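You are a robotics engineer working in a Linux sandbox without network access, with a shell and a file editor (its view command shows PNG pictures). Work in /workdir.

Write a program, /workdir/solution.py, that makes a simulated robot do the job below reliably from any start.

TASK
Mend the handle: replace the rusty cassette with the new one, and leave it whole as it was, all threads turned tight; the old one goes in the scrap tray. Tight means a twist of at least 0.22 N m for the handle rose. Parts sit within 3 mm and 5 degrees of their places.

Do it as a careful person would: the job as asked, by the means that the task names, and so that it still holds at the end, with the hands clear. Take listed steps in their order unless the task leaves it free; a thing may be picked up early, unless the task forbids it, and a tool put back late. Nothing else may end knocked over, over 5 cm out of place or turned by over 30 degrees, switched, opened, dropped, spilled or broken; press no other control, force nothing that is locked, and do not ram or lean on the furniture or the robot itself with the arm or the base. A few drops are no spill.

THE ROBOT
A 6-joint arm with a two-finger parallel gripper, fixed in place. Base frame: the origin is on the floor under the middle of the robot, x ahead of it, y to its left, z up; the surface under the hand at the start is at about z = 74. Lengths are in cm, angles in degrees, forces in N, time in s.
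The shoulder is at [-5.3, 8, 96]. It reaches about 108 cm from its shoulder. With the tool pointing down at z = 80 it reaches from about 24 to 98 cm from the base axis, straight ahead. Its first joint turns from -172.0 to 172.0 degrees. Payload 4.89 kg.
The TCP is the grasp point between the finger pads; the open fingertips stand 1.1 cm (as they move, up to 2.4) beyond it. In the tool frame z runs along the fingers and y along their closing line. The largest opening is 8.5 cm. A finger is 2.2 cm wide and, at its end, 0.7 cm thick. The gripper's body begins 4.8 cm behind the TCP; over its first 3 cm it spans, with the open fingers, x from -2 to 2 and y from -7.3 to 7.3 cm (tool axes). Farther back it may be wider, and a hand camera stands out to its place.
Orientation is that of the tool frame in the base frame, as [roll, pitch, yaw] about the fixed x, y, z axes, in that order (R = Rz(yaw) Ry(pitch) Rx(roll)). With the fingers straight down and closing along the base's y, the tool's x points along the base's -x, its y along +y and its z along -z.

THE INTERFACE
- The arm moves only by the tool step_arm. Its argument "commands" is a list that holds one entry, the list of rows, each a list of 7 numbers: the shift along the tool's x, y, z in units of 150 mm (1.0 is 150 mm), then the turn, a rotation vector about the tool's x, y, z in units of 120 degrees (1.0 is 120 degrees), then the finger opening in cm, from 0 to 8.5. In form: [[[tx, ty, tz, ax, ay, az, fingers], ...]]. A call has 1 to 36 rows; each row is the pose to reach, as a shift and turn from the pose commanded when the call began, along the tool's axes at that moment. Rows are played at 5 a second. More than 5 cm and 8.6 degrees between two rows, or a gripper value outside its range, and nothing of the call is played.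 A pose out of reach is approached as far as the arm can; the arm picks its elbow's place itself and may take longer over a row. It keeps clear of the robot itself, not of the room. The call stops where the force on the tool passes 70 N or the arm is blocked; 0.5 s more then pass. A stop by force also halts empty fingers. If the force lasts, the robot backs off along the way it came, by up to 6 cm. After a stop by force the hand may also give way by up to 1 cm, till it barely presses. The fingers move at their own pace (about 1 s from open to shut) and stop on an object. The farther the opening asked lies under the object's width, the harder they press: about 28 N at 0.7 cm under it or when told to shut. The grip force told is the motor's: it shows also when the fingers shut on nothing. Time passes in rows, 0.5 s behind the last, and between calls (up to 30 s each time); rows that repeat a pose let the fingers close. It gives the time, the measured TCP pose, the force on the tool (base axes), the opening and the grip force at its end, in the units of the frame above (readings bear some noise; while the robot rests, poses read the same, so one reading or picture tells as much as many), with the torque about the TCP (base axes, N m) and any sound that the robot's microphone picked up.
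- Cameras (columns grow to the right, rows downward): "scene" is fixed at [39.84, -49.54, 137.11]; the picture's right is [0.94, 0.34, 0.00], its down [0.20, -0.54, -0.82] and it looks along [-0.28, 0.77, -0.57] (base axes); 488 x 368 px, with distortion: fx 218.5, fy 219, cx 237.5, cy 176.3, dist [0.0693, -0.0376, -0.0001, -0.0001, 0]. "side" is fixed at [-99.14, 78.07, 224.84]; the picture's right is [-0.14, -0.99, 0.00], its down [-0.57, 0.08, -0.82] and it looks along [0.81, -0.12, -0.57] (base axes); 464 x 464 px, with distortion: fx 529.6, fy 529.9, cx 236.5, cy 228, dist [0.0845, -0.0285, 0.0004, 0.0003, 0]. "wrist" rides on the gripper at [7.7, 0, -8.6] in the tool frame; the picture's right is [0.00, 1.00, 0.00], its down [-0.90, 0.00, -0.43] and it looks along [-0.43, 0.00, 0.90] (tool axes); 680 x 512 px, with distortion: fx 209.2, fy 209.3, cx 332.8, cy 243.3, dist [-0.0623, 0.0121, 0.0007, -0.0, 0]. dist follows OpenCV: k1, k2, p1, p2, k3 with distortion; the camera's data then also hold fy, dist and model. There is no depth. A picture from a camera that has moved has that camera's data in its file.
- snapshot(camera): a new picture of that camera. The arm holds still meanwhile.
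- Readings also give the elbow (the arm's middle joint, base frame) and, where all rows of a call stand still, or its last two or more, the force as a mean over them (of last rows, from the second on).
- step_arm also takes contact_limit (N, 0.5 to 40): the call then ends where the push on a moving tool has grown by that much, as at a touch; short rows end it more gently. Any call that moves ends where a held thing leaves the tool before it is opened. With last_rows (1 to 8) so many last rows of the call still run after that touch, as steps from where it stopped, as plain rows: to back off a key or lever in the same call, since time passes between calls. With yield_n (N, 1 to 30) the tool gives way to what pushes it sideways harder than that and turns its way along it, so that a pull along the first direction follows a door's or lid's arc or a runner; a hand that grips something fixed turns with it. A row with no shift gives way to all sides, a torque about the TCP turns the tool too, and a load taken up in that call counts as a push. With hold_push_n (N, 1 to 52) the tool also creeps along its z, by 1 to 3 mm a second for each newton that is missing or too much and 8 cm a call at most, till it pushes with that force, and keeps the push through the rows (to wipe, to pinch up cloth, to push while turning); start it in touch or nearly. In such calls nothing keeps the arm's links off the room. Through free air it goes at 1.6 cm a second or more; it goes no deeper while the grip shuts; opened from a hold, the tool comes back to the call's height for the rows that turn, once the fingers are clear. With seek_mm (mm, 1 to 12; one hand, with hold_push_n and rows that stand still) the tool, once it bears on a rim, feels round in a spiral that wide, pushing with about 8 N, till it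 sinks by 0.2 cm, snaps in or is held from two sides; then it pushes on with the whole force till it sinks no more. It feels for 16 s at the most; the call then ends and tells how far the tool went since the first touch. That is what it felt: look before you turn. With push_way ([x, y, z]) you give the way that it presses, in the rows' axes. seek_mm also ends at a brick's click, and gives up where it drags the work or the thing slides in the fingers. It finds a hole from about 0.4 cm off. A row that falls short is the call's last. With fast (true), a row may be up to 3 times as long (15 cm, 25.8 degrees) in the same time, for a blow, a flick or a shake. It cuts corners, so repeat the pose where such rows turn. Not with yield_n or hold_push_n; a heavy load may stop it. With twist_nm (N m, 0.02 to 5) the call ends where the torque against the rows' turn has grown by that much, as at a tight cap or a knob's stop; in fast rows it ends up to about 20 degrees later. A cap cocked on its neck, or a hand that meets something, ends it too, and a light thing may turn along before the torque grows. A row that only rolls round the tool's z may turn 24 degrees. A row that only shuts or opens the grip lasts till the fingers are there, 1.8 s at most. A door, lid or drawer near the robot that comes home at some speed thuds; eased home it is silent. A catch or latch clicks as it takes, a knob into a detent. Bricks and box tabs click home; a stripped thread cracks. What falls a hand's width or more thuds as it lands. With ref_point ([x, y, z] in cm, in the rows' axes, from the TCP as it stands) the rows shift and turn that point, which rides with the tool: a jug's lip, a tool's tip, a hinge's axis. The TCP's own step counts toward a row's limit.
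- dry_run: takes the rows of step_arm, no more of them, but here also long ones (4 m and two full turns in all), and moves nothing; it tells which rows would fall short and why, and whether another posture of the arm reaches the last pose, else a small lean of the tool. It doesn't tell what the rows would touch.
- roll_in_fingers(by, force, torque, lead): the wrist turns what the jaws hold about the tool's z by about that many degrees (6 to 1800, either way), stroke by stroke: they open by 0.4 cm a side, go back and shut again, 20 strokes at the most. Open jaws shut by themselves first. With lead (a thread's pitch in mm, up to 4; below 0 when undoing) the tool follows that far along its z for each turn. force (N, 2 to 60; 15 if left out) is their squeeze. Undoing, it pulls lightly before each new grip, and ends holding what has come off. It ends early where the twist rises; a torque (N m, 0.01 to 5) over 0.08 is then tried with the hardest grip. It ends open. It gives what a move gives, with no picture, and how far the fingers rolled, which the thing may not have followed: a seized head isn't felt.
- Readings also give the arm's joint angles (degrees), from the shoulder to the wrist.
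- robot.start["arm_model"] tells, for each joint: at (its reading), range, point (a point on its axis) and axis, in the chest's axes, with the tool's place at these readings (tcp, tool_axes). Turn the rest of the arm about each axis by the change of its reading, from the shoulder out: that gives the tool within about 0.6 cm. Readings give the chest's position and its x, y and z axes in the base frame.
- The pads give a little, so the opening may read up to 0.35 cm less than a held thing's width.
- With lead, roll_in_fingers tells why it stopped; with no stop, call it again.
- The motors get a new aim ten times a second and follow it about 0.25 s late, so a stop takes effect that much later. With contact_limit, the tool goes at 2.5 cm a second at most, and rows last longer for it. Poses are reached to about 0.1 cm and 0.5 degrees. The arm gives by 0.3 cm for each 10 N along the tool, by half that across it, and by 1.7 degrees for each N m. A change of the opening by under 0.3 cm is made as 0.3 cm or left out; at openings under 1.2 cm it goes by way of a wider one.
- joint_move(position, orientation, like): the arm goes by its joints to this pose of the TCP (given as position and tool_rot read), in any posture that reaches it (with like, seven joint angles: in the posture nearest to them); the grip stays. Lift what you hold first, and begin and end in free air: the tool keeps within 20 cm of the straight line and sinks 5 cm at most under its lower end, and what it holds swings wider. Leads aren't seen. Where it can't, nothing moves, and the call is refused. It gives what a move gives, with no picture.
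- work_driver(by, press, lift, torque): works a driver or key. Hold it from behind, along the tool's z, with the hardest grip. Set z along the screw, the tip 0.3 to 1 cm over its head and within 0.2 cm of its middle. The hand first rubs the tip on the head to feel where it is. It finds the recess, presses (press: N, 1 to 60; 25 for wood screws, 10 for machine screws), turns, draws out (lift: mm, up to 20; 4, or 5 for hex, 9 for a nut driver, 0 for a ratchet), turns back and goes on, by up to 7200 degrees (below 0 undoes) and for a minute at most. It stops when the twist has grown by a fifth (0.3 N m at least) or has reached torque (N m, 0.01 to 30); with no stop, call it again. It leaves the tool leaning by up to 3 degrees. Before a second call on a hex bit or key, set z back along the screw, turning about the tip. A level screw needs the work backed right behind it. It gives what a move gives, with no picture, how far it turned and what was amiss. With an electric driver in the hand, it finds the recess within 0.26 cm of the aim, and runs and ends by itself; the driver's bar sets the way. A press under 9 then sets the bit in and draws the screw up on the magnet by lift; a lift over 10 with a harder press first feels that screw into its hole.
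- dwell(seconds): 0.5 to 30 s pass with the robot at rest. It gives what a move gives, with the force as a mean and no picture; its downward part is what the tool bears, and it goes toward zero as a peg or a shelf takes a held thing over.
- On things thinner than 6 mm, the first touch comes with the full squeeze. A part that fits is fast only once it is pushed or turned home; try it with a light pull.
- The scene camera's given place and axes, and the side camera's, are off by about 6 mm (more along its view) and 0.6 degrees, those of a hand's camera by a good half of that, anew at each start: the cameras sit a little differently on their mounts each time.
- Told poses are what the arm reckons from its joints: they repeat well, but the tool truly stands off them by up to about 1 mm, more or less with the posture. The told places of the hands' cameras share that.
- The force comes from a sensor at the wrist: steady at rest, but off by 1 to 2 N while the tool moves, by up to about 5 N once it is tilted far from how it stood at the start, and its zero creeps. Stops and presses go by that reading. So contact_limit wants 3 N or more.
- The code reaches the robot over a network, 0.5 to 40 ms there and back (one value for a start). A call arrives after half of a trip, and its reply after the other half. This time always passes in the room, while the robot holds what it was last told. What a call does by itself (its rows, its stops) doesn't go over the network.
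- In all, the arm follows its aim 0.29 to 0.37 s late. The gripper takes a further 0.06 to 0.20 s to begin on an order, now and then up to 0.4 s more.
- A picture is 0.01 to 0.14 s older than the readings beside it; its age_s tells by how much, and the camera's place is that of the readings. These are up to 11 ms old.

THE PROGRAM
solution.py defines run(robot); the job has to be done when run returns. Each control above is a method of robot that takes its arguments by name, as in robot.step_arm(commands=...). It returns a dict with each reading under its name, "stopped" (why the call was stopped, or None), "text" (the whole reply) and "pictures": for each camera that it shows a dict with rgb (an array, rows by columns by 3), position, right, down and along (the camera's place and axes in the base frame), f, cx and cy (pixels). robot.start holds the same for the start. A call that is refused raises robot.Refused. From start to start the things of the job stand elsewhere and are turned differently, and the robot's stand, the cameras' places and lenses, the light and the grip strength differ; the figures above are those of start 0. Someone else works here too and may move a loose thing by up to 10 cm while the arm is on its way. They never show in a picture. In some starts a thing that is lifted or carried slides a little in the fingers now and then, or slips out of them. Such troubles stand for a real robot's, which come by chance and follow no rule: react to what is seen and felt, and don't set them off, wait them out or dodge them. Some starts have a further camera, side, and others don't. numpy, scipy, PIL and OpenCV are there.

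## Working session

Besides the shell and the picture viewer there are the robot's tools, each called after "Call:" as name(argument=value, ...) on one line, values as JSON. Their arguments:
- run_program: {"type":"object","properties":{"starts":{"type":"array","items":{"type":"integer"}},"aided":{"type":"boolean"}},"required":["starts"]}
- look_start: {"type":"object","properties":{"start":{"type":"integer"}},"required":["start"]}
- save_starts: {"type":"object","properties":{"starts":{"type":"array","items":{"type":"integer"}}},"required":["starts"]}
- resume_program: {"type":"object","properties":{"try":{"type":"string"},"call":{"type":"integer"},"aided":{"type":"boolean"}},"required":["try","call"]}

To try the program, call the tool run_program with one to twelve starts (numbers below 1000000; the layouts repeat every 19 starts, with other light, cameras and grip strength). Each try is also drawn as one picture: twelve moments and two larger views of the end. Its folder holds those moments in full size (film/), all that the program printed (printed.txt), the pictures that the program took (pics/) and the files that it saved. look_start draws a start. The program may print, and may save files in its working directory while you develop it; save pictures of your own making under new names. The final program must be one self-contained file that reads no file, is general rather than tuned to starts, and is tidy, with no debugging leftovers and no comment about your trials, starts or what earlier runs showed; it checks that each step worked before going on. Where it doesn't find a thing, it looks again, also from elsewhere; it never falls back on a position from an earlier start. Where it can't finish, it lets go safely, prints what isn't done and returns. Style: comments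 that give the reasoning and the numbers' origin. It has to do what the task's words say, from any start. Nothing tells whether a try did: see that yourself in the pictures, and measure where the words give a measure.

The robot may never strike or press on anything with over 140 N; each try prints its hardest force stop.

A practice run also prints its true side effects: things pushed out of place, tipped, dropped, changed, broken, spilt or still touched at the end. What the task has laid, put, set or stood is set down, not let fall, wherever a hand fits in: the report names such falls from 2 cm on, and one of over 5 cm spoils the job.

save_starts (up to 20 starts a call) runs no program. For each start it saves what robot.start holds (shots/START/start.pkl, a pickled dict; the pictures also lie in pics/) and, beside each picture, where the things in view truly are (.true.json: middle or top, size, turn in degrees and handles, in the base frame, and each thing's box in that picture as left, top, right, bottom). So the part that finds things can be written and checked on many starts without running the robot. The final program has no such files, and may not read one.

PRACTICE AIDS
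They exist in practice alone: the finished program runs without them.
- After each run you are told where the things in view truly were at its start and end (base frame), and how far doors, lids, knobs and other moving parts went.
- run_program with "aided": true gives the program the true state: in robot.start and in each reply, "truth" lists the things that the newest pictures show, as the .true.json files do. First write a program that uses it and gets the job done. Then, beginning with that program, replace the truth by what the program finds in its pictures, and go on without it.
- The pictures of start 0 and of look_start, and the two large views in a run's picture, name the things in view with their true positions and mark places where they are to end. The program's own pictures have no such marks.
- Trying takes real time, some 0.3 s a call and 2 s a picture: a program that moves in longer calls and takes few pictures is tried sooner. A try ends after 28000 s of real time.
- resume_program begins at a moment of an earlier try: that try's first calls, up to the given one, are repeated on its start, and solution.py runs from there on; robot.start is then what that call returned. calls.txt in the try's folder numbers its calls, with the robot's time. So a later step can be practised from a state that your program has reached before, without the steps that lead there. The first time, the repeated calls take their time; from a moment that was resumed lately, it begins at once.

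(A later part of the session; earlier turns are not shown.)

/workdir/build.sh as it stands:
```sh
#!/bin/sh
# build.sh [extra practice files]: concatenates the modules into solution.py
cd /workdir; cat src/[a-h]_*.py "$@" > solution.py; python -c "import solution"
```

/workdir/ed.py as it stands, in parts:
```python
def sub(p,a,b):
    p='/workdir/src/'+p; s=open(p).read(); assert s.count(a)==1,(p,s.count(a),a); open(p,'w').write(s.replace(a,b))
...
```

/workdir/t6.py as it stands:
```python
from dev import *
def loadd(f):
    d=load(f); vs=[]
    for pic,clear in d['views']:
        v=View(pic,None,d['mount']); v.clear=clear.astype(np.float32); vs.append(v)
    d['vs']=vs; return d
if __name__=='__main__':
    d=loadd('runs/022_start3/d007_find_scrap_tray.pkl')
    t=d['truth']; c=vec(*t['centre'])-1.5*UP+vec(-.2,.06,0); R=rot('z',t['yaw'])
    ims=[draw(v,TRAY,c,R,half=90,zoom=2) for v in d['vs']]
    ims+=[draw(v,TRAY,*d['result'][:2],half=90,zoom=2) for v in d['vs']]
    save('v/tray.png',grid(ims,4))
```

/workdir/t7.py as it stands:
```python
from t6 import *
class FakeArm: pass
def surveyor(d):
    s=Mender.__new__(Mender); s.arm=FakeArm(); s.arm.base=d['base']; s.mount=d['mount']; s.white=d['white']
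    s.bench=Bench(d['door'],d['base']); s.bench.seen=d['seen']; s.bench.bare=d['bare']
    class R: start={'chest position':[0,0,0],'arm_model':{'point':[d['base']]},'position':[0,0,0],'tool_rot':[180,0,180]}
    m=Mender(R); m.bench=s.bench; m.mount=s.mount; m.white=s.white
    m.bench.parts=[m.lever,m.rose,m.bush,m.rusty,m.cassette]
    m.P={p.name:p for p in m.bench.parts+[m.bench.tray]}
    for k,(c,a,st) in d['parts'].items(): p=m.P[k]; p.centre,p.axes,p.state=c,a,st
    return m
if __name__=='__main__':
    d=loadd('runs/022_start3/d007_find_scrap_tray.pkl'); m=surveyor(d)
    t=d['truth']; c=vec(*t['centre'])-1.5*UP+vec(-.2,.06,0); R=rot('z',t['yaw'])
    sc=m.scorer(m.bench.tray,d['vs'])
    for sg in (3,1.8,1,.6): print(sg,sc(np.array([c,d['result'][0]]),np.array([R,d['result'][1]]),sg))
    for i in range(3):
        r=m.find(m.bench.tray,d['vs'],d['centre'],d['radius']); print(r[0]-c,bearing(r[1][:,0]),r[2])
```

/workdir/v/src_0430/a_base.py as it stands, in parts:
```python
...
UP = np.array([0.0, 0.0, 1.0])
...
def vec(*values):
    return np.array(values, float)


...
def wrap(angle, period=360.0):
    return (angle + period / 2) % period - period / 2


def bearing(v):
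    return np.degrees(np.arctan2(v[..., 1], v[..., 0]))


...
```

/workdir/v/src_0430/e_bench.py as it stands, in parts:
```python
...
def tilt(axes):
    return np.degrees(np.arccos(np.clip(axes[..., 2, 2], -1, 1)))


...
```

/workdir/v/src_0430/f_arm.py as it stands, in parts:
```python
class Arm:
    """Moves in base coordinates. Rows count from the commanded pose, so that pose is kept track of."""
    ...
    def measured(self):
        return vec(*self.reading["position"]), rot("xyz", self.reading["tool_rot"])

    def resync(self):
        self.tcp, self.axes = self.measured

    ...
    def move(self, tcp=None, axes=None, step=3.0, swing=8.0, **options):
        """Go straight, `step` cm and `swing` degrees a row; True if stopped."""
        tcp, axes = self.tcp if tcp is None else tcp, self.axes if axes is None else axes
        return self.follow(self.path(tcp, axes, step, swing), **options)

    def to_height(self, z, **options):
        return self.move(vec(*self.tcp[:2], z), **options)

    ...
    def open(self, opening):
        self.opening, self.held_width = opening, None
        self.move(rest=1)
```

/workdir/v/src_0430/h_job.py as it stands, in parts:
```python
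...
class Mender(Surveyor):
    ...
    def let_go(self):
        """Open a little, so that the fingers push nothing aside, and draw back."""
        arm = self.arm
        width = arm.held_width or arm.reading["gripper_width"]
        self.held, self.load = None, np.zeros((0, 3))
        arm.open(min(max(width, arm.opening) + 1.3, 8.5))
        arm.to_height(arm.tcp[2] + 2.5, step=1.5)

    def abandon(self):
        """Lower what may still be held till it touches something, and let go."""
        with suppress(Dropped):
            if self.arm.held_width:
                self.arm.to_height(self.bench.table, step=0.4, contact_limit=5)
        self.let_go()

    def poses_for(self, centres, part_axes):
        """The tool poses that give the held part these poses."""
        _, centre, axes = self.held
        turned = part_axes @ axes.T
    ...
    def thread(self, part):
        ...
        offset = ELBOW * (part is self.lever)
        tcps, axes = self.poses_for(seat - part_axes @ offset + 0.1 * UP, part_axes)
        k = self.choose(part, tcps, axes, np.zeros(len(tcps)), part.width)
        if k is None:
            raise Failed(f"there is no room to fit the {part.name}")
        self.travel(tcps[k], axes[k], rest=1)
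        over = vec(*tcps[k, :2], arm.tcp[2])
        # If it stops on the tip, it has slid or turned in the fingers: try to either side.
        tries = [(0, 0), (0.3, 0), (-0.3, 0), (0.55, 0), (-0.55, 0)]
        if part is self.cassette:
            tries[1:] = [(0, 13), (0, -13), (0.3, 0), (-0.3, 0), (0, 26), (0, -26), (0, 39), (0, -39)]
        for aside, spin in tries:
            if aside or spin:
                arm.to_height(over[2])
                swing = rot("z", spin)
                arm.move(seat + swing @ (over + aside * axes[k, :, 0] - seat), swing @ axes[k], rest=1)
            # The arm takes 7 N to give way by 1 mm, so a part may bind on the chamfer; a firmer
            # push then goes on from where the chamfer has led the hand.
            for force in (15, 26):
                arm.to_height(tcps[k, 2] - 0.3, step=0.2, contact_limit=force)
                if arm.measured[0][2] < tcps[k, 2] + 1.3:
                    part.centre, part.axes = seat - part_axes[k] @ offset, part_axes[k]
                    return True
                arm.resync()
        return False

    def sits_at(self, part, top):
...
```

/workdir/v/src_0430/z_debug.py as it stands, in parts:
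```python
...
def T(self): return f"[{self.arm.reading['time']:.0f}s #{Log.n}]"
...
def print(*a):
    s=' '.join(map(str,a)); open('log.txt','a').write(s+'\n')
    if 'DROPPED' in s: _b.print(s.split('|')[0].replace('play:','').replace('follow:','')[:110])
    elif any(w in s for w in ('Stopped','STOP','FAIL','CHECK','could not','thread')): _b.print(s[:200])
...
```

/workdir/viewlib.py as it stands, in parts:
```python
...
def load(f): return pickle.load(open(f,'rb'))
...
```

```bash
cd /workdir && for s in 50 51 52 53 54 55 56 57; do echo "== $s"; grep "thread" runs/037_start$s/replies.txt | grep -v travel | tail -n 7 | cut -c1-170; done | head -80; grep -h "yaw err" runs/037*/log.txt | tr '\n' ' '
```

```text
== 50
260.7 to_height<thread<put_on n28 [16.4, 82.67, 81.04] w3.8 F[-0.6, -1.6, 4.1] T[0.02, -0.02, 0.01]  
294.3 to_height<thread<put_on n23 [16.38, 82.7, 82.2] w1.81 F[-0.7, -1.1, 4.6] T[0.0, -0.08, -0.01]  
334.1 to_height<thread<put_on n25 [16.32, 82.78, 80.99] w5.17 F[-2.6, 0.3, 9.2] T[-0.02, -0.1, -0.02]  
483.9 to_height<thread<put_on n18 [16.51, 82.52, 84.31] w1.88 F[-1.1, -2.0, 9.3] T[-0.25, 0.05, 0.01]  
== 51
265.1 to_height<thread<put_on n28 [19.8, 86.24, 81.15] w3.74 F[-2.9, -0.1, 3.6] T[0.09, 0.13, -0.02]  
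298.5 to_height<thread<put_on n23 [19.9, 86.23, 82.37] w1.78 F[0.0, -1.2, 3.4] T[0.01, 0.03, 0.0]  
338.0 to_height<thread<put_on n25 [19.84, 86.26, 81.06] w5.11 F[-3.1, -0.9, 8.7] T[0.01, 0.05, -0.01]  
487.4 to_height<thread<put_on n18 [20.06, 86.04, 84.27] w1.89 F[0.5, -0.6, 4.0] T[-0.1, 0.3, 0.07]  
== 52
290.9 to_height<thread<put_on n28 [19.78, 79.18, 81.16] w3.8 F[-3.3, 0.1, 4.3] T[-0.02, 0.02, 0.02]  
323.7 to_height<thread<put_on n23 [19.88, 79.19, 82.36] w1.77 F[-0.2, -0.9, 4.5] T[0.01, 0.03, 0.0]  
363.2 to_height<thread<put_on n26 [19.76, 79.16, 81.09] w5.21 F[-3.5, -2.4, 11.1] T[-0.11, 0.01, 0.02]  
511.9 to_height<thread<put_on n18 [19.95, 79.07, 84.42] w1.88 F[0.0, 1.2, 7.3] T[-0.08, 0.09, 0.02]  
== 53
493.7 to_height<thread<put_on n1 [30.53, 75.63, 87.54] w1.87 F[0.3, 0.4, -0.8] T[-0.03, 0.06, 0.01]  
494.7 thread<put_on n2 [30.26, 76.0, 87.55] w1.87 F[0.1, 0.3, -0.7] T[0.01, 0.03, 0.01]  
497.8 to_height<thread<put_on n18 [30.18, 76.01, 86.3] w1.87 F[0.4, 0.2, 0.5] T[0.02, 0.07, 0.02] stopped in row 13: the force on the tool changed by as much  
500.1 to_height<thread<put_on n12 [30.18, 76.02, 86.3] w1.87 F[0.2, 1.1, 1.3] T[-0.05, 0.01, 0.02] stopped in row 9: the force on the tool changed by as much a 
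500.9 to_height<thread<put_on n1 [30.17, 76.0, 87.5] w1.87 F[-0.1, 0.5, -1.1] T[-0.03, -0.01, -0.02]  
502.0 thread<put_on n2 [30.8, 75.36, 87.41] w1.87 F[-0.4, 0.6, -0.7] T[-0.06, -0.03, -0.01]  
506.2 to_height<thread<put_on n18 [30.69, 75.41, 84.33] w1.87 F[-4.6, -2.4, 8.1] T[-0.08, -0.14, 0.0]  
== 54
269.0 to_height<thread<put_on n28 [12.69, 79.23, 81.13] w3.81 F[3.1, -4.3, 5.8] T[-0.06, 0.04, 0.02]  
303.2 to_height<thread<put_on n23 [12.65, 79.26, 82.4] w1.7 F[1.2, -4.5, 6.0] T[-0.08, 0.04, 0.01]  
342.1 to_height<thread<put_on n25 [12.7, 79.21, 81.02] w5.11 F[2.7, -5.4, 10.2] T[-0.06, 0.03, -0.01]  
490.7 to_height<thread<put_on n18 [12.79, 79.01, 84.22] w1.89 F[4.1, -2.2, 5.6] T[-0.26, -0.21, 0.02]  
== 55
503.1 to_height<thread<put_on n1 [9.45, 75.61, 87.39] w1.89 F[0.8, 0.3, -1.2] T[0.0, 0.14, -0.01]  
504.2 thread<put_on n2 [9.18, 75.89, 87.41] w1.89 F[1.0, 0.2, -1.1] T[0.03, 0.16, 0.0]  
507.0 to_height<thread<put_on n18 [9.19, 75.9, 86.21] w1.89 F[0.8, 0.2, 0.8] T[0.06, 0.13, 0.0] stopped in row 12: the force on the tool changed by as much  
509.4 to_height<thread<put_on n12 [9.17, 75.93, 86.16] w1.89 F[0.4, 0.6, 0.4] T[0.08, 0.13, -0.03] stopped in row 9: the force on the tool changed by as much a 
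510.2 to_height<thread<put_on n1 [9.14, 75.88, 87.47] w1.89 F[0.7, 0.3, -1.5] T[0.0, 0.13, -0.03]  
511.3 thread<put_on n2 [9.68, 75.28, 87.48] w1.89 F[0.6, 0.4, -1.1] T[-0.02, 0.12, -0.03]  
515.6 to_height<thread<put_on n18 [9.49, 75.4, 84.23] w1.89 F[-2.0, 2.7, 4.8] T[0.21, 0.34, 0.0]  
== 56
262.8 to_height<thread<put_on n28 [64.98, 47.01, 81.26] w3.8 F[-1.3, -1.3, 5.0] T[0.05, 0.06, 0.04]  
298.5 to_height<thread<put_on n23 [64.94, 46.96, 82.33] w1.77 F[-0.8, -0.4, 4.3] T[-0.06, 0.05, 0.03]  
341.1 to_height<thread<put_on n22 [64.94, 46.99, 80.96] w5.16 F[-2.9, -1.9, 10.6] T[-0.02, 0.03, 0.03]  
494.5 to_height<thread<put_on n18 [64.94, 46.86, 84.39] w1.88 F[0.7, 0.3, 6.3] T[-0.3, -0.21, 0.03]  
== 57
259.9 to_height<thread<put_on n28 [19.7, 86.18, 81.13] w3.78 F[-3.4, 2.1, 4.2] T[-0.13, 0.03, -0.01]  
294.0 to_height<thread<put_on n23 [19.76, 86.18, 82.35] w1.79 F[-0.1, 0.0, 4.4] T[-0.15, 0.07, 0.01]  
334.9 to_height<thread<put_on n26 [19.75, 86.21, 81.02] w5.15 F[-1.3, 1.2, 9.0] T[-0.05, 0.0, -0.01]  
485.4 to_height<thread<put_on n18 [19.84, 86.17, 84.48] w1.89 F[-1.0, 7.3, 7.3] T[-0.19, 0.06, 0.0]  
   yaw err 0.3    yaw err -0.1    yaw err -0.8    yaw err 0.4    yaw err 0.8    yaw err 0.9    yaw err -1.9    yaw err -0.4 
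```

```bash
cd /workdir && for s in 53 55; do echo "== $s"; tail -n 32 runs/037_start$s/replies.txt | cut -c1-150; done; cat > t28.py <<'EOF'
from t7 import *
import sys
for f in sorted(glob.glob(f'runs/{sys.argv[1]}*/d*_confirm_lever.pkl')):
    d=pickle.load(open(f,'rb')); t=d['truth']; c,A,s=d['result']
    if not t: continue
    e=c+A@vec(.75,0,-1.25)-t['centre']
    print(f[5:22],(A.T@e).round(2),f'tilt {tilt(A):.0f}/{t["tilt"]} yaw {wrap(bearing(A[:,0])-t["yaw"]):.1f} s {s:.2f}')
EOF
python t28.py 037
```

```text
== 53
450.3 to_height<travel<touch<sits_at<put_on n2 [30.39, 75.63, 87.1] w6.47 F[0.2, 0.4, 0.2] T[-0.03, 0.01, -0.01]  
451.7 travel<touch<sits_at<put_on n1 [30.37, 75.79, 87.07] w2.61 F[0.1, 0.3, 0.1] T[-0.04, 0.0, 0.03]  
452.8 open<touch<sits_at<put_on n2 [30.37, 75.79, 87.08] w2.61 F[0.0, 0.2, 0.2] T[-0.02, -0.01, 0.03]  
454.8 to_height<touch<sits_at<put_on n7 [30.4, 75.79, 83.77] w2.61 F[0.3, 1.0, 0.5] T[-0.13, 0.04, 0.02]  
458.0 to_height<touch<sits_at<put_on n16 [30.4, 75.76, 82.47] w2.61 F[-0.4, 0.6, 1.4] T[-0.04, -0.05, 0.02] stopped in row 13: the force on the tool c
458.8 to_height<touch<sits_at<put_on n1 [30.39, 75.74, 83.94] w2.61 F[0.4, 0.2, 0.0] T[-0.01, 0.03, 0.0]  
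459.8 to_height<travel<look_from<views_of<confirm<locate<fetch<put_on n2 [30.39, 75.74, 87.02] w2.61 F[-0.1, 0.9, 0.1] T[-0.13, -0.04, 0.01]  
461.5 travel<look_from<views_of<confirm<locate<fetch<put_on n5 [35.83, 66.76, 88.81] w8.5 F[-0.2, 0.6, 0.4] T[-0.08, -0.05, 0.01]  
464.5 travel<look_from<views_of<confirm<locate<fetch<put_on n12 [37.66, 66.67, 88.81] w8.5 F[-0.2, 0.4, 0.1] T[-0.06, -0.06, 0.01]  
467.6 travel<look_from<views_of<confirm<locate<fetch<put_on n12 [37.92, 64.69, 88.87] w8.5 F[0.1, 0.8, 0.2] T[-0.1, 0.02, 0.02]  
470.9 travel<take<fetch<put_on n10 [33.24, 62.18, 84.22] w4.17 F[0.3, 0.7, 0.6] T[-0.1, 0.02, 0.02]  
472.0 open<take<fetch<put_on n2 [33.24, 62.17, 84.21] w4.17 F[0.2, 0.7, 0.4] T[-0.1, 0.0, 0.01]  
473.8 take<fetch<put_on n6 [33.16, 62.15, 81.19] w4.17 F[0.4, 0.0, 0.3] T[0.0, 0.03, 0.04]  
475.4 take<fetch<put_on n5 [33.16, 62.17, 79.29] w4.17 F[0.3, 0.7, 0.9] T[-0.1, 0.03, 0.02]  
477.3 grip<take<fetch<put_on n3 [33.16, 62.17, 79.3] w1.87 F[0.1, 0.6, 1.0] T[-0.12, 0.05, 0.02]  
479.5 to_height<travel<thread<put_on n8 [33.19, 62.12, 83.02] w1.87 F[0.1, 0.1, -1.4] T[-0.03, 0.05, -0.01]  
487.2 travel<thread<put_on n31 [30.56, 75.56, 87.52] w1.87 F[0.3, 0.0, -1.3] T[0.05, 0.04, 0.01]  
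490.4 to_height<thread<put_on n18 [30.65, 75.52, 86.02] w1.87 F[0.4, -2.8, 1.9] T[-0.13, 0.02, 0.02] stopped in row 13: the force on the tool changed 
492.9 to_height<thread<put_on n11 [30.64, 75.46, 85.84] w1.87 F[0.5, -2.5, 0.1] T[-0.15, -0.05, -0.03] stopped in row 10: the force on the tool change
493.7 to_height<thread<put_on n1 [30.53, 75.63, 87.54] w1.87 F[0.3, 0.4, -0.8] T[-0.03, 0.06, 0.01]  
494.7 thread<put_on n2 [30.26, 76.0, 87.55] w1.87 F[0.1, 0.3, -0.7] T[0.01, 0.03, 0.01]  
497.8 to_height<thread<put_on n18 [30.18, 76.01, 86.3] w1.87 F[0.4, 0.2, 0.5] T[0.02, 0.07, 0.02] stopped in row 13: the force on the tool changed by 
500.1 to_height<thread<put_on n12 [30.18, 76.02, 86.3] w1.87 F[0.2, 1.1, 1.3] T[-0.05, 0.01, 0.02] stopped in row 9: the force on the tool changed by 
500.9 to_height<thread<put_on n1 [30.17, 76.0, 87.5] w1.87 F[-0.1, 0.5, -1.1] T[-0.03, -0.01, -0.02]  
502.0 thread<put_on n2 [30.8, 75.36, 87.41] w1.87 F[-0.4, 0.6, -0.7] T[-0.06, -0.03, -0.01]  
506.2 to_height<thread<put_on n18 [30.69, 75.41, 84.33] w1.87 F[-4.6, -2.4, 8.1] T[-0.08, -0.14, 0.0]  
508.2 to_height<put_on n7 [30.69, 75.41, 84.31] w1.87 F[-6.3, -5.4, 21.5] T[-0.23, -0.09, 0.01]  
510.2 to_height<put_on n7 [30.67, 75.4, 84.21] w1.87 F[-7.3, -8.3, 34.4] T[-0.34, 0.09, 0.04]  ['heard: snap']
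512.3 open<let_go<put_on n2 [30.66, 75.39, 84.21] w3.2 F[-0.1, 0.5, 0.5] T[-0.08, -0.06, 0.03]  
513.3 to_height<let_go<put_on n2 [30.76, 75.42, 84.82] w3.2 F[0.0, 1.0, -0.2] T[-0.12, -0.01, -0.01]  
514.2 to_height<travel<withdraw n1 [30.72, 75.41, 87.4] w3.2 F[-0.1, 0.7, 0.4] T[-0.08, -0.05, -0.02]  
517.3 travel<withdraw n12 [23.51, 63.01, 94.52] w3.2 F[0.3, 1.3, 0.3] T[-0.16, 0.03, -0.01]  
== 55
459.0 to_height<travel<touch<sits_at<put_on n2 [9.22, 75.65, 87.13] w6.24 F[0.6, 0.2, -0.3] T[0.0, 0.1, -0.02]  
460.5 travel<touch<sits_at<put_on n1 [9.29, 75.79, 87.13] w2.64 F[0.3, 0.0, -0.2] T[0.0, 0.05, -0.02]  
461.6 open<touch<sits_at<put_on n2 [9.29, 75.79, 87.13] w2.64 F[0.2, 0.2, 0.0] T[-0.03, 0.03, -0.01]  
463.6 to_height<touch<sits_at<put_on n7 [9.31, 75.74, 83.76] w2.64 F[0.4, -0.1, 0.5] T[0.04, 0.06, -0.01]  
466.9 to_height<touch<sits_at<put_on n16 [9.3, 75.76, 82.46] w2.64 F[0.5, 0.1, 0.6] T[-0.02, 0.08, -0.02] stopped in row 14: the force on the tool cha
467.7 to_height<touch<sits_at<put_on n1 [9.29, 75.72, 83.98] w2.64 F[0.6, 0.4, -0.3] T[-0.07, 0.07, -0.04]  
468.8 to_height<travel<look_from<views_of<confirm<locate<fetch<put_on n2 [9.29, 75.75, 87.08] w2.64 F[0.6, 0.0, -0.8] T[0.01, 0.07, -0.02]  
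470.4 travel<look_from<views_of<confirm<locate<fetch<put_on n5 [14.54, 66.78, 88.89] w8.52 F[0.2, 0.3, -0.1] T[-0.06, 0.03, -0.02]  
473.6 travel<look_from<views_of<confirm<locate<fetch<put_on n12 [16.43, 66.61, 88.89] w8.52 F[0.9, 0.1, -0.1] T[0.0, 0.1, -0.02]  
476.7 travel<look_from<views_of<confirm<locate<fetch<put_on n12 [16.66, 64.62, 88.86] w8.52 F[0.4, 0.4, 0.2] T[-0.06, 0.07, -0.01]  
480.1 travel<take<fetch<put_on n10 [11.99, 62.1, 84.42] w4.23 F[0.5, 0.3, 0.0] T[-0.04, 0.06, 0.02]  
481.2 open<take<fetch<put_on n2 [12.01, 62.1, 84.43] w4.23 F[0.8, 0.4, 0.3] T[-0.05, 0.1, 0.03]  
483.2 take<fetch<put_on n7 [12.0, 62.14, 81.32] w4.23 F[1.2, 0.2, -0.3] T[-0.06, 0.16, 0.01]  
484.9 take<fetch<put_on n5 [12.0, 62.11, 79.28] w4.23 F[0.2, 0.3, 0.1] T[-0.03, 0.03, 0.01]  
486.7 grip<take<fetch<put_on n3 [11.99, 62.11, 79.26] w1.89 F[0.1, 0.2, 0.3] T[0.0, 0.02, 0.02]  
489.0 to_height<travel<thread<put_on n8 [11.97, 62.11, 82.99] w1.89 F[0.7, 0.4, -1.6] T[-0.08, 0.14, -0.04]  
496.8 travel<thread<put_on n31 [9.43, 75.57, 87.47] w1.89 F[0.7, 0.2, -1.3] T[-0.01, 0.14, -0.03]  
500.0 to_height<thread<put_on n18 [9.47, 75.51, 85.98] w1.89 F[0.6, -0.8, 0.5] T[0.0, 0.11, 0.0] stopped in row 13: the force on the tool changed by a
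502.3 to_height<thread<put_on n11 [9.47, 75.54, 85.94] w1.89 F[1.1, -3.0, 0.8] T[-0.08, 0.14, 0.01] stopped in row 9: the force on the tool changed by
503.1 to_height<thread<put_on n1 [9.45, 75.61, 87.39] w1.89 F[0.8, 0.3, -1.2] T[0.0, 0.14, -0.01]  
504.2 thread<put_on n2 [9.18, 75.89, 87.41] w1.89 F[1.0, 0.2, -1.1] T[0.03, 0.16, 0.0]  
507.0 to_height<thread<put_on n18 [9.19, 75.9, 86.21] w1.89 F[0.8, 0.2, 0.8] T[0.06, 0.13, 0.0] stopped in row 12: the force on the tool changed by as
509.4 to_height<thread<put_on n12 [9.17, 75.93, 86.16] w1.89 F[0.4, 0.6, 0.4] T[0.08, 0.13, -0.03] stopped in row 9: the force on the tool changed by 
510.2 to_height<thread<put_on n1 [9.14, 75.88, 87.47] w1.89 F[0.7, 0.3, -1.5] T[0.0, 0.13, -0.03]  
511.3 thread<put_on n2 [9.68, 75.28, 87.48] w1.89 F[0.6, 0.4, -1.1] T[-0.02, 0.12, -0.03]  
515.6 to_height<thread<put_on n18 [9.49, 75.4, 84.23] w1.89 F[-2.0, 2.7, 4.8] T[0.21, 0.34, 0.0]  
517.6 to_height<put_on n7 [9.51, 75.41, 84.21] w1.89 F[-3.6, -3.6, 19.4] T[0.04, 0.2, 0.0]  
519.9 to_height<put_on n7 [9.45, 75.43, 83.5] w1.89 F[-2.5, 3.7, -3.2] T[0.07, 0.03, -0.01] stopped in row 7: the force on the tool changed by as much
521.5 open<let_go<put_on n2 [9.44, 75.43, 83.5] w3.2 F[0.5, 0.1, 0.2] T[-0.02, 0.1, -0.01]  
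522.6 to_height<let_go<put_on n2 [9.61, 75.22, 86.16] w3.2 F[0.5, 0.2, 0.0] T[-0.01, 0.06, -0.03]  
523.7 to_height<travel<withdraw n2 [9.58, 75.33, 89.43] w3.2 F[0.4, 0.4, 0.0] T[-0.04, 0.07, -0.04]  
526.7 travel<withdraw n12 [2.29, 62.92, 96.56] w3.2 F[0.6, 0.6, 0.3] T[-0.07, 0.09, -0.04]  
037_start50/d010_ [ 0.1  -0.13  0.03] tilt 9/11 yaw -1.1 s 0.51
037_start50/d022_ [ 0.09 -0.13  0.  ] tilt 8/11 yaw -1.2 s 0.51
037_start51/d010_ [ 0.12 -0.29 -0.06] tilt 2/11 yaw 0.2 s 0.51
037_start51/d022_ [ 0.08 -0.31 -0.04] tilt 1/11 yaw -0.0 s 0.51
037_start52/d010_ [-0.02  0.23  0.1 ] tilt 2/11 yaw -0.7 s 0.52
037_start52/d029_ [-0.02  0.05  0.09] tilt 5/11 yaw -0.2 s 0.51
037_start53/d010_ [ 0.17 -0.21 -0.02] tilt 1/11 yaw -0.1 s 0.48
037_start53/d022_ [ 0.12 -0.17 -0.06] tilt 1/11 yaw -0.3 s 0.53
037_start54/d010_ [ 0.03 -0.04 -0.13] tilt 1/11 yaw -0.1 s 0.51
037_start54/d022_ [ 0.   -0.02 -0.1 ] tilt 1/11 yaw -0.2 s 0.51
037_start55/d010_ [0.09 0.04 0.05] tilt 11/11 yaw -0.7 s 0.46
037_start55/d022_ [ 0.06 -0.    0.02] tilt 10/11 yaw -0.5 s 0.52
037_start56/d010_ [-0.18 -0.09 -0.01] tilt 15/11 yaw -0.4 s 0.47
037_start56/d022_ [-0.13 -0.18  0.02] tilt 18/11 yaw -0.5 s 0.52
037_start57/d010_ [-0.07 -0.3  -0.08] tilt 1/11 yaw -0.2 s 0.53
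037_start57/d022_ [-0.15 -0.09  0.06] tilt 10/11 yaw -0.7 s 0.51
```

```bash
cd /workdir && ls runs/037_start53 && tail -n 22 runs/037_start53/calls.txt | cut -c1-420
```

```text
calls.txt
d007_find_new_cassette.pkl
d010_confirm_lever.pkl
d017_yaw_new_cassette.pkl
d022_confirm_lever.pkl
film
film.png
log.txt
pics
printed.txt
replies.txt
solution.py
212 472.0 s step_arm
213 473.8 s step_arm
214 475.4 s step_arm
215 477.3 s step_arm
216 479.5 s step_arm
217 487.2 s step_arm
218 490.4 s step_arm
219 492.9 s step_arm
220 493.7 s step_arm
221 494.7 s step_arm
222 497.8 s step_arm
223 500.1 s step_arm
224 500.9 s step_arm
225 502.0 s step_arm
226 506.2 s step_arm
227 508.2 s step_arm
228 510.2 s step_arm
229 512.3 s step_arm
230 513.3 s step_arm
231 514.2 s step_arm
232 517.3 s step_arm
233 517.3 s snapshot
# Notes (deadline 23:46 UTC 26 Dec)
Door frame: origin spindle, x along lever. Door top z=78.4 (table 74), x -6..14, y +-6. Robot at door (36..56,-56..-76). Leaflet front edge y>=14..23, 26.5 high. Lever rest out of reach.
Stack: backplate r2.2 78.4-78.8; cassette r1.9 78.8-79.6 (square hole ~0.85); bush flange r1.85 79.6-79.8, sleeve r0.9 to 80.8; rose r2.6 78.5-80.1 hole r~.95; lever neck 80.8-85.2, r0.95, length 13.4, 1.7 N. Spindle 0.8 sq, top z 82.9, chamfer .4.
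Fingertip beyond TCP: 2.41 @2.6 open, 2.25 @3.8, 2.03 @5.25, 1.1 @8.5.
Lever: pops at 10 N ('heard: pop'), snaps at ~28 N ('heard: snap'); parks stable crosswise on door with neck hanging (rolls 11 deg).
Rose: pitch 1 mm, ~3.2 turns, rests at +0.3 when free. roll_in_fingers(by>0, lead=1, torque=.45) tightens; pads slip at ~.75 without stripping. Torque readings chatter.
Cassette: 15 N straight push seats it from +-0.2 cm, +-6 deg. Arm sticks +-0.1 cm in small moves; better after >=1 cm approach.
Troubles: new cassette moved 6 cm on approach; slides in fingers; slip-outs (random, not reproduced in replay); cassette can land flipped (underside plain brass).
j6 = j1 - heading (heading = camera->fingers direction). Arm axis at (6,0); worst rose r=90.4 (TCP z<=90.8 with tool down).
```

```bash
cd /workdir && cat src/y_peek.py; grep -rh "row's line" runs/0*/printed.txt runs/0*/log.txt 2>/dev/null | head -3 | cut -c1-600; cat > src/y_text.py <<'EOF'

def run(robot):
    import builtins
    robot.start.setdefault("arm_model",{"point":[[0,0,0]]})
    arm=Arm(robot); arm.opening=0.6
    def show(t): builtins.print(t,arm.reading['position'],arm.reading['force'],arm.reading['stopped'],'| belief',arm.tcp.round(2))
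    z=arm.tcp[2]; show('start')
    arm.to_height(84.0,step=.2,contact_limit=15); show('15')
    arm.to_height(84.0,step=.2,contact_limit=26); show('26')
    arm.move(rest=2); show('rest')
    arm.to_height(z); show('up')
EOF
./build.sh src/y_text.py
```

```text
def run(robot):
    arm=Arm.__new__(Arm); arm.robot=robot; arm.reading=robot.start; arm.base=vec(4,4,96); arm.opening=2.5; arm.held_width=None; arm.heard=''; arm.resync()
    def show(tag):
        r=robot.snapshot(camera='wrist'); t={o['name']:o for o in r['truth']}
        print(tag,arm.reading['position'],arm.reading['tool_rot'],arm.reading['gripper_width'],arm.reading['force'],arm.reading['wrist_torque'],[t.get(k) and (t[k]['centre'],t[k]['yaw'],t[k]['tilt']) for k in ('cassette',)],(arm.reading['stopped'] or '')[:20])
    show('start')
    arm.to_height(80.6,step=.2,contact_limit=15); show('15')
    for i in range(2):
        arm.to_height(80.6,step=.2,contact_limit=25); show('25')
move t 24.9 p [12.05, 62.21, 79.2] r [180.0, -0.1, -135.3] F [0.0, 0.2, 0.8] T [-0.02, 0.02, 0.03] w 1.89 32.0 stop stopped in row 8: the force on the tool changed by as much as was asked; the commanded pose now lies on the row's line, as far along as the tool got j [72.1, 33.7, 0.0, 101.7, 135.3, 90.0, 27.3]
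      ["joints allow a turn about the tool's z of: [140.0, -200.0]", "stopped in row 8: the force on the tool changed by as much as was asked; the commanded pose now lies on the row's line, as far along as the tool got"]
move t 334.1 p [-6.34, 74.34, 76.76] r [179.8, 0.1, -135.1] F [0.5, 0.5, 0.2] T [-0.04, 0.07, 0.01] w 5.19 31.8 stop stopped in row 6: the force on the tool changed by as much as was asked; the commanded pose now lies on the row's line, as far along as the tool got j [89.1, 49.2, 0.0, 76.4, 125.8, 89.9, 44.3]
```

Call:
resume_program(try="037_start53", call=217, aided=true)

```text
start 53: the program ran to its end; ended at 495 s after 4 calls; force stops 0; side effects: lev lever is still touched; picture: runs/038_start53/film.png
truly, at the start (base frame, cm): cassette middle [49.3, 62.1, 74.4], turned 126.0 degrees; nylon bush middle [30.4, 75.7, 80.2], turned -45.0 degrees; handle rose middle [30.4, 75.7, 79.3], turned -45.0 degrees; door lever middle [34.5, 71.6, 83.0], turned -45.0 degrees; lev scrap top [59.4, 51.6, 74.4], turned -45.0 degrees
truly, at the end (base frame, cm): nylon bush middle [30.4, 75.7, 80.2], turned -45.0 degrees; handle rose middle [30.4, 75.7, 79.3], turned -63.0 degrees; door lever middle [34.3, 71.8, 86.4], turned -45.0 degrees; rusty cassette middle [59.2, 51.4, 74.8], turned 20.0 degrees; lev scrap top [59.4, 51.6, 74.4], turned -45.0 degrees; leaflet middle [46.0, 97.4, 87.3], turned -44.0 degrees; lever rest middle [17.3, 101.5, 76.1], turned -45.0 degrees; scrap tray middle [59.4, 51.6, 75.5], turned -45.0 degrees
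start [30.54, 75.58, 87.51] [0.3, 0.0, -1.3] None | belief [30.54 75.58 87.51]
15 [30.64, 75.55, 86.03] [0.4, -2.5, 1.4] stopped in row 13: the force on the tool changed by as much as was asked; the commanded pose now lies on the row's line, as far along as the tool got | belief [30.54 75.58 86.03]
26 [30.65, 75.47, 85.82] [0.6, -2.6, -2.2] stopped in row 10: the force on the tool changed by as much as was asked; the commanded pose now lies on the row's line, as far along as the tool got | belief [30.54 75.58 85.82]
rest [30.64, 75.47, 85.82] [2.1, -2.0, -1.0] None | belief [30.54 75.58 85.82]
up [30.49, 75.66, 87.61] [0.2, 0.7, -0.9] None | belief [30.54 75.58 87.51]
```

```bash
cd /workdir && cat > src/y_text.py <<'EOF'

def run(robot):
    import builtins
    robot.start.setdefault("arm_model",{"point":[[0,0,0]]})
    arm=Arm(robot); arm.opening=0.6
    def show(t): builtins.print(t,arm.reading['position'],arm.reading['force'],(arm.reading['stopped'] or '')[:18],'| belief',arm.tcp.round(2))
    top=arm.tcp.copy(); show('start')
    for off in (0,-.1,-.2,.4,.5):
        arm.move(top+UP+off*vec(.707,-.707,0)); arm.move(top+off*vec(.707,-.707,0),rest=1); show(f'-- {off}')
        for f in (15,20,26,26):
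            arm.move(vec(*arm.measured[0][:2],84.6),step=.2,contact_limit=f) if f>15 and 0 else None
            arm.to_height(84.6,step=.2,contact_limit=f); show(f)
            if arm.measured[0][2]<85.3: break
            arm.move(arm.measured[0])
        arm.to_height(top[2])
EOF
./build.sh src/y_text.py
```

```text
(no output)
```

Call:
resume_program(try="037_start53", call=217, aided=true)

```text
start 53: the program ran to its end; ended at 540 s after 36 calls; force stops 0; side effects: lev lever is still touched; picture: runs/039_start53/film.png
truly, at the start (base frame, cm): cassette middle [49.3, 62.1, 74.4], turned 126.0 degrees; nylon bush middle [30.4, 75.7, 80.2], turned -45.0 degrees; handle rose middle [30.4, 75.7, 79.3], turned -45.0 degrees; door lever middle [34.5, 71.6, 83.0], turned -45.0 degrees; lev scrap top [59.4, 51.6, 74.4], turned -45.0 degrees
truly, at the end (base frame, cm): nylon bush middle [30.4, 75.7, 80.2], turned -45.0 degrees; handle rose middle [30.4, 75.7, 79.3], turned -63.0 degrees; door lever middle [34.8, 71.4, 86.2], turned -45.0 degrees; rusty cassette middle [59.2, 51.4, 74.8], turned 20.0 degrees; lev scrap top [59.4, 51.6, 74.4], turned -45.0 degrees; leaflet middle [46.0, 97.4, 87.3], turned -44.0 degrees; lever rest middle [17.3, 101.5, 76.1], turned -45.0 degrees; scrap tray middle [59.4, 51.6, 75.5], turned -45.0 degrees
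start [30.54, 75.58, 87.51] [0.3, 0.0, -1.3]  | belief [30.54 75.58 87.51]
-- 0 [30.57, 75.61, 87.51] [0.4, 0.6, -0.6]  | belief [30.54 75.58 87.51]
15 [30.65, 75.53, 85.95] [0.8, -2.2, 1.1] stopped in row 14: | belief [30.54 75.58 85.95]
20 [30.64, 75.46, 84.66] [-0.1, -3.5, 1.7]  | belief [30.65 75.53 84.6 ]
-- -0.1 [30.42, 75.68, 87.49] [0.0, 0.3, -0.5]  | belief [30.47 75.65 87.51]
15 [30.39, 75.66, 86.29] [0.5, 0.8, 1.5] stopped in row 12: | belief [30.47 75.65 86.29]
20 [30.39, 75.66, 86.29] [0.7, 1.0, 1.4] stopped in row 7:  | belief [30.39 75.66 86.29]
26 [30.39, 75.69, 86.29] [0.3, 1.8, 1.9] stopped in row 9:  | belief [30.39 75.66 86.29]
26 [30.39, 75.68, 86.29] [0.5, 1.0, 1.4] stopped in row 9:  | belief [30.39 75.69 86.29]
-- -0.2 [30.4, 75.78, 87.45] [-0.1, 1.0, -1.1]  | belief [30.4  75.72 87.51]
15 [30.37, 75.77, 86.27] [0.4, 1.0, 1.2] stopped in row 12: | belief [30.4  75.72 86.27]
20 [30.37, 75.77, 86.27] [0.6, 1.2, 1.5] stopped in row 8:  | belief [30.37 75.77 86.27]
26 [30.37, 75.86, 86.28] [0.5, 1.0, 0.9] stopped in row 9:  | belief [30.37 75.77 86.28]
26 [30.38, 75.89, 86.28] [0.3, 1.4, 1.3] stopped in row 9:  | belief [30.37 75.86 86.28]
-- 0.4 [30.78, 75.32, 87.43] [0.2, 0.4, -0.6]  | belief [30.82 75.3  87.51]
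15 [30.69, 75.41, 84.64] [-2.9, 2.7, 1.1]  | belief [30.82 75.3  84.6 ]
-- 0.5 [30.85, 75.23, 87.46] [-0.3, 0.9, -0.8]  | belief [30.89 75.23 87.51]
15 [30.71, 75.4, 84.63] [-5.5, 4.4, 2.2]  | belief [30.89 75.23 84.6 ]
```

```bash
cd /workdir && python - <<'EOF'
from ed import *
sub('h_job.py','''        tries = [(0, 0), (0.3, 0), (-0.3, 0), (0.55, 0), (-0.55, 0)]
''','''        tries = [(0, 0), (-0.35, 0), (0.35, 0), (-0.7, 0), (0.7, 0)]
''')
sub('h_job.py','''            # The arm takes 7 N to give way by 1 mm, so a part may bind on the chamfer; a firmer
            # push then goes on from where the chamfer has led the hand.
            for force in (15, 26):
''','''            # The arm takes 7 N to give way by 1 mm, so a part may bind on the chamfer; a second
            # push then goes on from where the chamfer has led the hand.
            for force in (15, 22):
''')
sub('h_job.py','''                    return True
                arm.resync()
        return False
''','''                    return True
                arm.move(arm.measured[0])
        return False
''')
sub('h_job.py','''        width = arm.held_width or arm.reading["gripper_width"]
        self.held, self.load = None, np.zeros((0, 3))
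        arm.open(min(max(width, arm.opening) + 1.3, 8.5))
        arm.to_height(arm.tcp[2] + 2.5, step=1.5)
''','''        width, height = arm.held_width or arm.reading["gripper_width"], arm.measured[0][2]
        self.held, self.load = None, np.zeros((0, 3))
        arm.open(min(max(width, arm.opening) + 1.3, 8.5))
        arm.to_height(height + 2.5, step=1.5)
''')
sub('h_job.py','''            arm.resync()
            self.let_go()
            part.state = "mounted"
            return "snap" in arm.heard
        arm.resync()
        self.let_go()
''','''            self.let_go()
            part.state = "mounted"
            return "snap" in arm.heard
        self.let_go()
''')
EOF
./build.sh src/z_debug.py
```

```text
(no output)
```

Call:
run_program(starts=[58,59,60,61,62,63,64,65], aided=true)

```text
start 58: the program ran to its end; ended at 530 s after 232 calls; force stops 0; side effects: none; picture: runs/040_start58/film.png
truly, at the start (base frame, cm): cassette middle [30.0, 61.3, 74.4], turned 157.0 degrees; nylon bush middle [12.7, 79.2, 80.2], turned -45.0 degrees; handle rose middle [12.7, 79.2, 79.3], turned -45.0 degrees; door lever middle [16.8, 75.1, 83.0], turned -45.0 degrees; lev scrap top [41.7, 55.2, 74.4], turned -45.0 degrees
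truly, at the end (base frame, cm): handle rose middle [12.7, 79.2, 79.3], turned -98.0 degrees; door lever middle [16.8, 75.1, 83.0], turned -45.0 degrees; rusty cassette middle [41.5, 55.1, 74.8], turned 17.0 degrees; lev scrap top [41.7, 55.2, 74.4], turned -45.0 degrees; leaflet middle [30.7, 97.3, 87.3], turned -49.0 degrees; scrap tray middle [41.7, 55.2, 75.5], turned -45.0 degrees; lever rest middle [-0.4, 105.0, 76.1], turned -45.0 degrees
CHECK ok

start 59: the program ran to its end; ended at 503 s after 227 calls; force stops 0; side effects: none; picture: runs/040_start59/film.png
truly, at the start (base frame, cm): cassette middle [21.3, 69.3, 74.4], turned 82.0 degrees; nylon bush middle [16.3, 89.8, 80.2], turned -45.0 degrees; handle rose middle [16.3, 89.8, 79.3], turned -45.0 degrees; door lever middle [20.3, 85.7, 83.0], turned -45.0 degrees; lev scrap top [45.3, 65.8, 74.4], turned -45.0 degrees
truly, at the end (base frame, cm): cassette middle [16.3, 89.8, 79.2], turned 135.0 degrees; nylon bush middle [16.2, 89.9, 80.2], turned -45.0 degrees; handle rose middle [16.3, 89.8, 79.3], turned -78.0 degrees; door lever middle [20.4, 85.8, 83.0], turned -45.0 degrees; rusty cassette middle [45.0, 65.7, 74.8], turned 20.0 degrees; lev scrap top [45.3, 65.8, 74.4], turned -45.0 degrees; scrap tray middle [45.3, 65.8, 75.5], turned -45.0 degrees; lever rest middle [3.2, 115.6, 76.1], turned -45.0 degrees
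CHECK ok

start 60: the program ran to its end; ended at 510 s after 225 calls; force stops 0; side effects: none; picture: runs/040_start60/film.png
truly, at the start (base frame, cm): cassette middle [6.9, 70.3, 74.4], turned -158.0 degrees; handle rose middle [16.3, 75.7, 79.3], turned -45.0 degrees; door lever middle [20.3, 71.6, 83.0], turned -45.0 degrees; lev scrap top [45.3, 51.6, 74.4], turned -45.0 degrees
truly, at the end (base frame, cm): cassette middle [16.3, 75.7, 79.2], turned 136.0 degrees; handle rose middle [16.3, 75.7, 79.3], turned -73.0 degrees; door lever middle [20.4, 71.6, 83.0], turned -45.0 degrees; rusty cassette middle [44.9, 51.4, 74.8], turned 20.0 degrees; lev scrap top [45.3, 51.6, 74.4], turned -45.0 degrees; scrap tray middle [45.3, 51.6, 75.5], turned -45.0 degrees; lever rest middle [3.2, 101.5, 76.1], turned -45.0 degrees
CHECK ok

start 61: the program ran to its end; ended at 598 s after 282 calls; force stops 0; side effects: none; picture: runs/040_start61/film.png
truly, at the start (base frame, cm): cassette middle [33.8, 70.7, 74.4], turned 173.0 degrees; nylon bush middle [16.3, 75.7, 80.2], turned -45.0 degrees; handle rose middle [16.3, 75.7, 79.3], turned -45.0 degrees; door lever middle [20.3, 71.6, 83.0], turned -45.0 degrees; lev scrap top [30.5, 48.4, 74.4], turned 113.0 degrees; scrap tray middle [30.5, 48.4, 75.5], turned 113.0 degrees
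truly, at the end (base frame, cm): cassette middle [16.2, 75.7, 79.2], turned -136.0 degrees; handle rose middle [16.3, 75.7, 79.3], turned -59.0 degrees; door lever middle [20.4, 71.6, 83.0], turned -44.0 degrees; rusty cassette middle [30.3, 48.3, 74.8], turned -45.0 degrees; lev scrap top [30.5, 48.4, 74.4], turned 113.0 degrees; scrap tray middle [30.5, 48.4, 75.5], turned 113.0 degrees; lever rest middle [3.2, 101.5, 76.1], turned -45.0 degrees
   [208s] DROPPED 645 662 travel:736 look_from:710 confirm:980 locate:989 scrap:1356 
CHECK ok

start 62: the program ran to its end; ended at 493 s after 227 calls; force stops 0; side effects: none; picture: runs/040_start62/film.png
truly, at the start (base frame, cm): cassette middle [26.0, 80.2, 74.4], turned 30.0 degrees; handle rose middle [12.7, 79.2, 79.3], turned -45.0 degrees; door lever middle [16.8, 75.1, 83.0], turned -45.0 degrees; lev scrap top [41.7, 55.2, 74.4], turned -45.0 degrees; scrap tray middle [41.7, 55.2, 75.5], turned -45.0 degrees
truly, at the end (base frame, cm): handle rose middle [12.7, 79.2, 79.3], turned 23.0 degrees; door lever middle [16.9, 75.2, 83.0], turned -44.0 degrees; rusty cassette middle [41.6, 54.9, 74.8], turned 20.0 degrees; lev scrap top [41.7, 55.2, 74.4], turned -45.0 degrees; scrap tray middle [41.7, 55.2, 75.5], turned -45.0 degrees; lever rest middle [-0.4, 105.0, 76.1], turned -45.0 degrees; leaflet middle [31.4, 101.4, 87.3], turned -56.0 degrees
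CHECK ok

start 63: the program ran to its end; ended at 511 s after 225 calls; force stops 0; side effects: none; picture: runs/040_start63/film.png
truly, at the start (base frame, cm): cassette middle [33.7, 71.2, 74.4], turned -99.0 degrees; nylon bush middle [16.3, 89.8, 80.2], turned -45.0 degrees; handle rose middle [16.3, 89.8, 79.3], turned -45.0 degrees; door lever middle [20.3, 85.7, 83.0], turned -45.0 degrees; lev scrap top [45.3, 65.8, 74.4], turned -45.0 degrees; scrap tray middle [45.3, 65.8, 75.5], turned -45.0 degrees
truly, at the end (base frame, cm): cassette middle [16.3, 89.8, 79.2], turned -44.0 degrees; nylon bush middle [16.3, 89.8, 80.2], turned -65.0 degrees; handle rose middle [16.3, 89.8, 79.3], turned 27.0 degrees; door lever middle [20.3, 85.7, 83.0], turned -46.0 degrees; rusty cassette middle [45.4, 66.0, 74.8], turned 20.0 degrees; lev scrap top [45.3, 65.8, 74.4], turned -45.0 degrees; scrap tray middle [45.3, 65.8, 75.5], turned -45.0 degrees; lever rest middle [3.2, 115.6, 76.1], turned -45.0 degrees; leaflet middle [28.2, 115.4, 87.3], turned -51.0 degrees
CHECK ok

start 64: the program ran to its end; ended at 535 s after 242 calls; force stops 0; side effects: none; picture: runs/040_start64/film.png
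truly, at the start (base frame, cm): cassette middle [39.0, 68.0, 74.4], turned 34.0 degrees; nylon bush middle [19.8, 72.1, 80.2], turned -45.0 degrees; handle rose middle [19.8, 72.1, 79.3], turned -45.0 degrees; door lever middle [23.9, 68.0, 83.0], turned -45.0 degrees; lev scrap top [33.2, 49.4, 74.4], turned -115.0 degrees; scrap tray middle [33.2, 49.4, 75.5], turned -115.0 degrees
truly, at the end (base frame, cm): cassette middle [19.8, 72.2, 79.2], turned 45.0 degrees; handle rose middle [19.8, 72.1, 79.3], turned -62.0 degrees; door lever middle [23.8, 68.0, 83.0], turned -46.0 degrees; rusty cassette middle [33.1, 49.6, 74.8], turned -19.0 degrees; lev scrap top [33.2, 49.4, 74.4], turned -115.0 degrees; scrap tray middle [33.2, 49.4, 75.5], turned -115.0 degrees; lever rest middle [6.7, 97.9, 76.1], turned -45.0 degrees
CHECK ok

start 65: the program ran to its end; ended at 545 s after 238 calls; force stops 0; side effects: none; picture: runs/040_start65/film.png
truly, at the start (base frame, cm): cassette middle [39.4, 55.2, 74.4], turned -124.0 degrees; nylon bush middle [26.9, 79.2, 80.2], turned -45.0 degrees; handle rose middle [26.9, 79.2, 79.3], turned -45.0 degrees; door lever middle [31.0, 75.1, 83.0], turned -45.0 degrees; lev scrap top [48.4, 70.5, 74.4], turned 59.0 degrees
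truly, at the end (base frame, cm): handle rose middle [26.9, 79.2, 79.3], turned -114.0 degrees; door lever middle [31.0, 75.2, 83.0], turned -44.0 degrees; rusty cassette middle [48.6, 70.7, 74.8], turned -20.0 degrees; lev scrap top [48.4, 70.5, 74.4], turned 59.0 degrees; scrap tray middle [48.4, 70.5, 75.5], turned 59.0 degrees; lever rest middle [13.8, 105.0, 76.1], turned -45.0 degrees
CHECK ok
```

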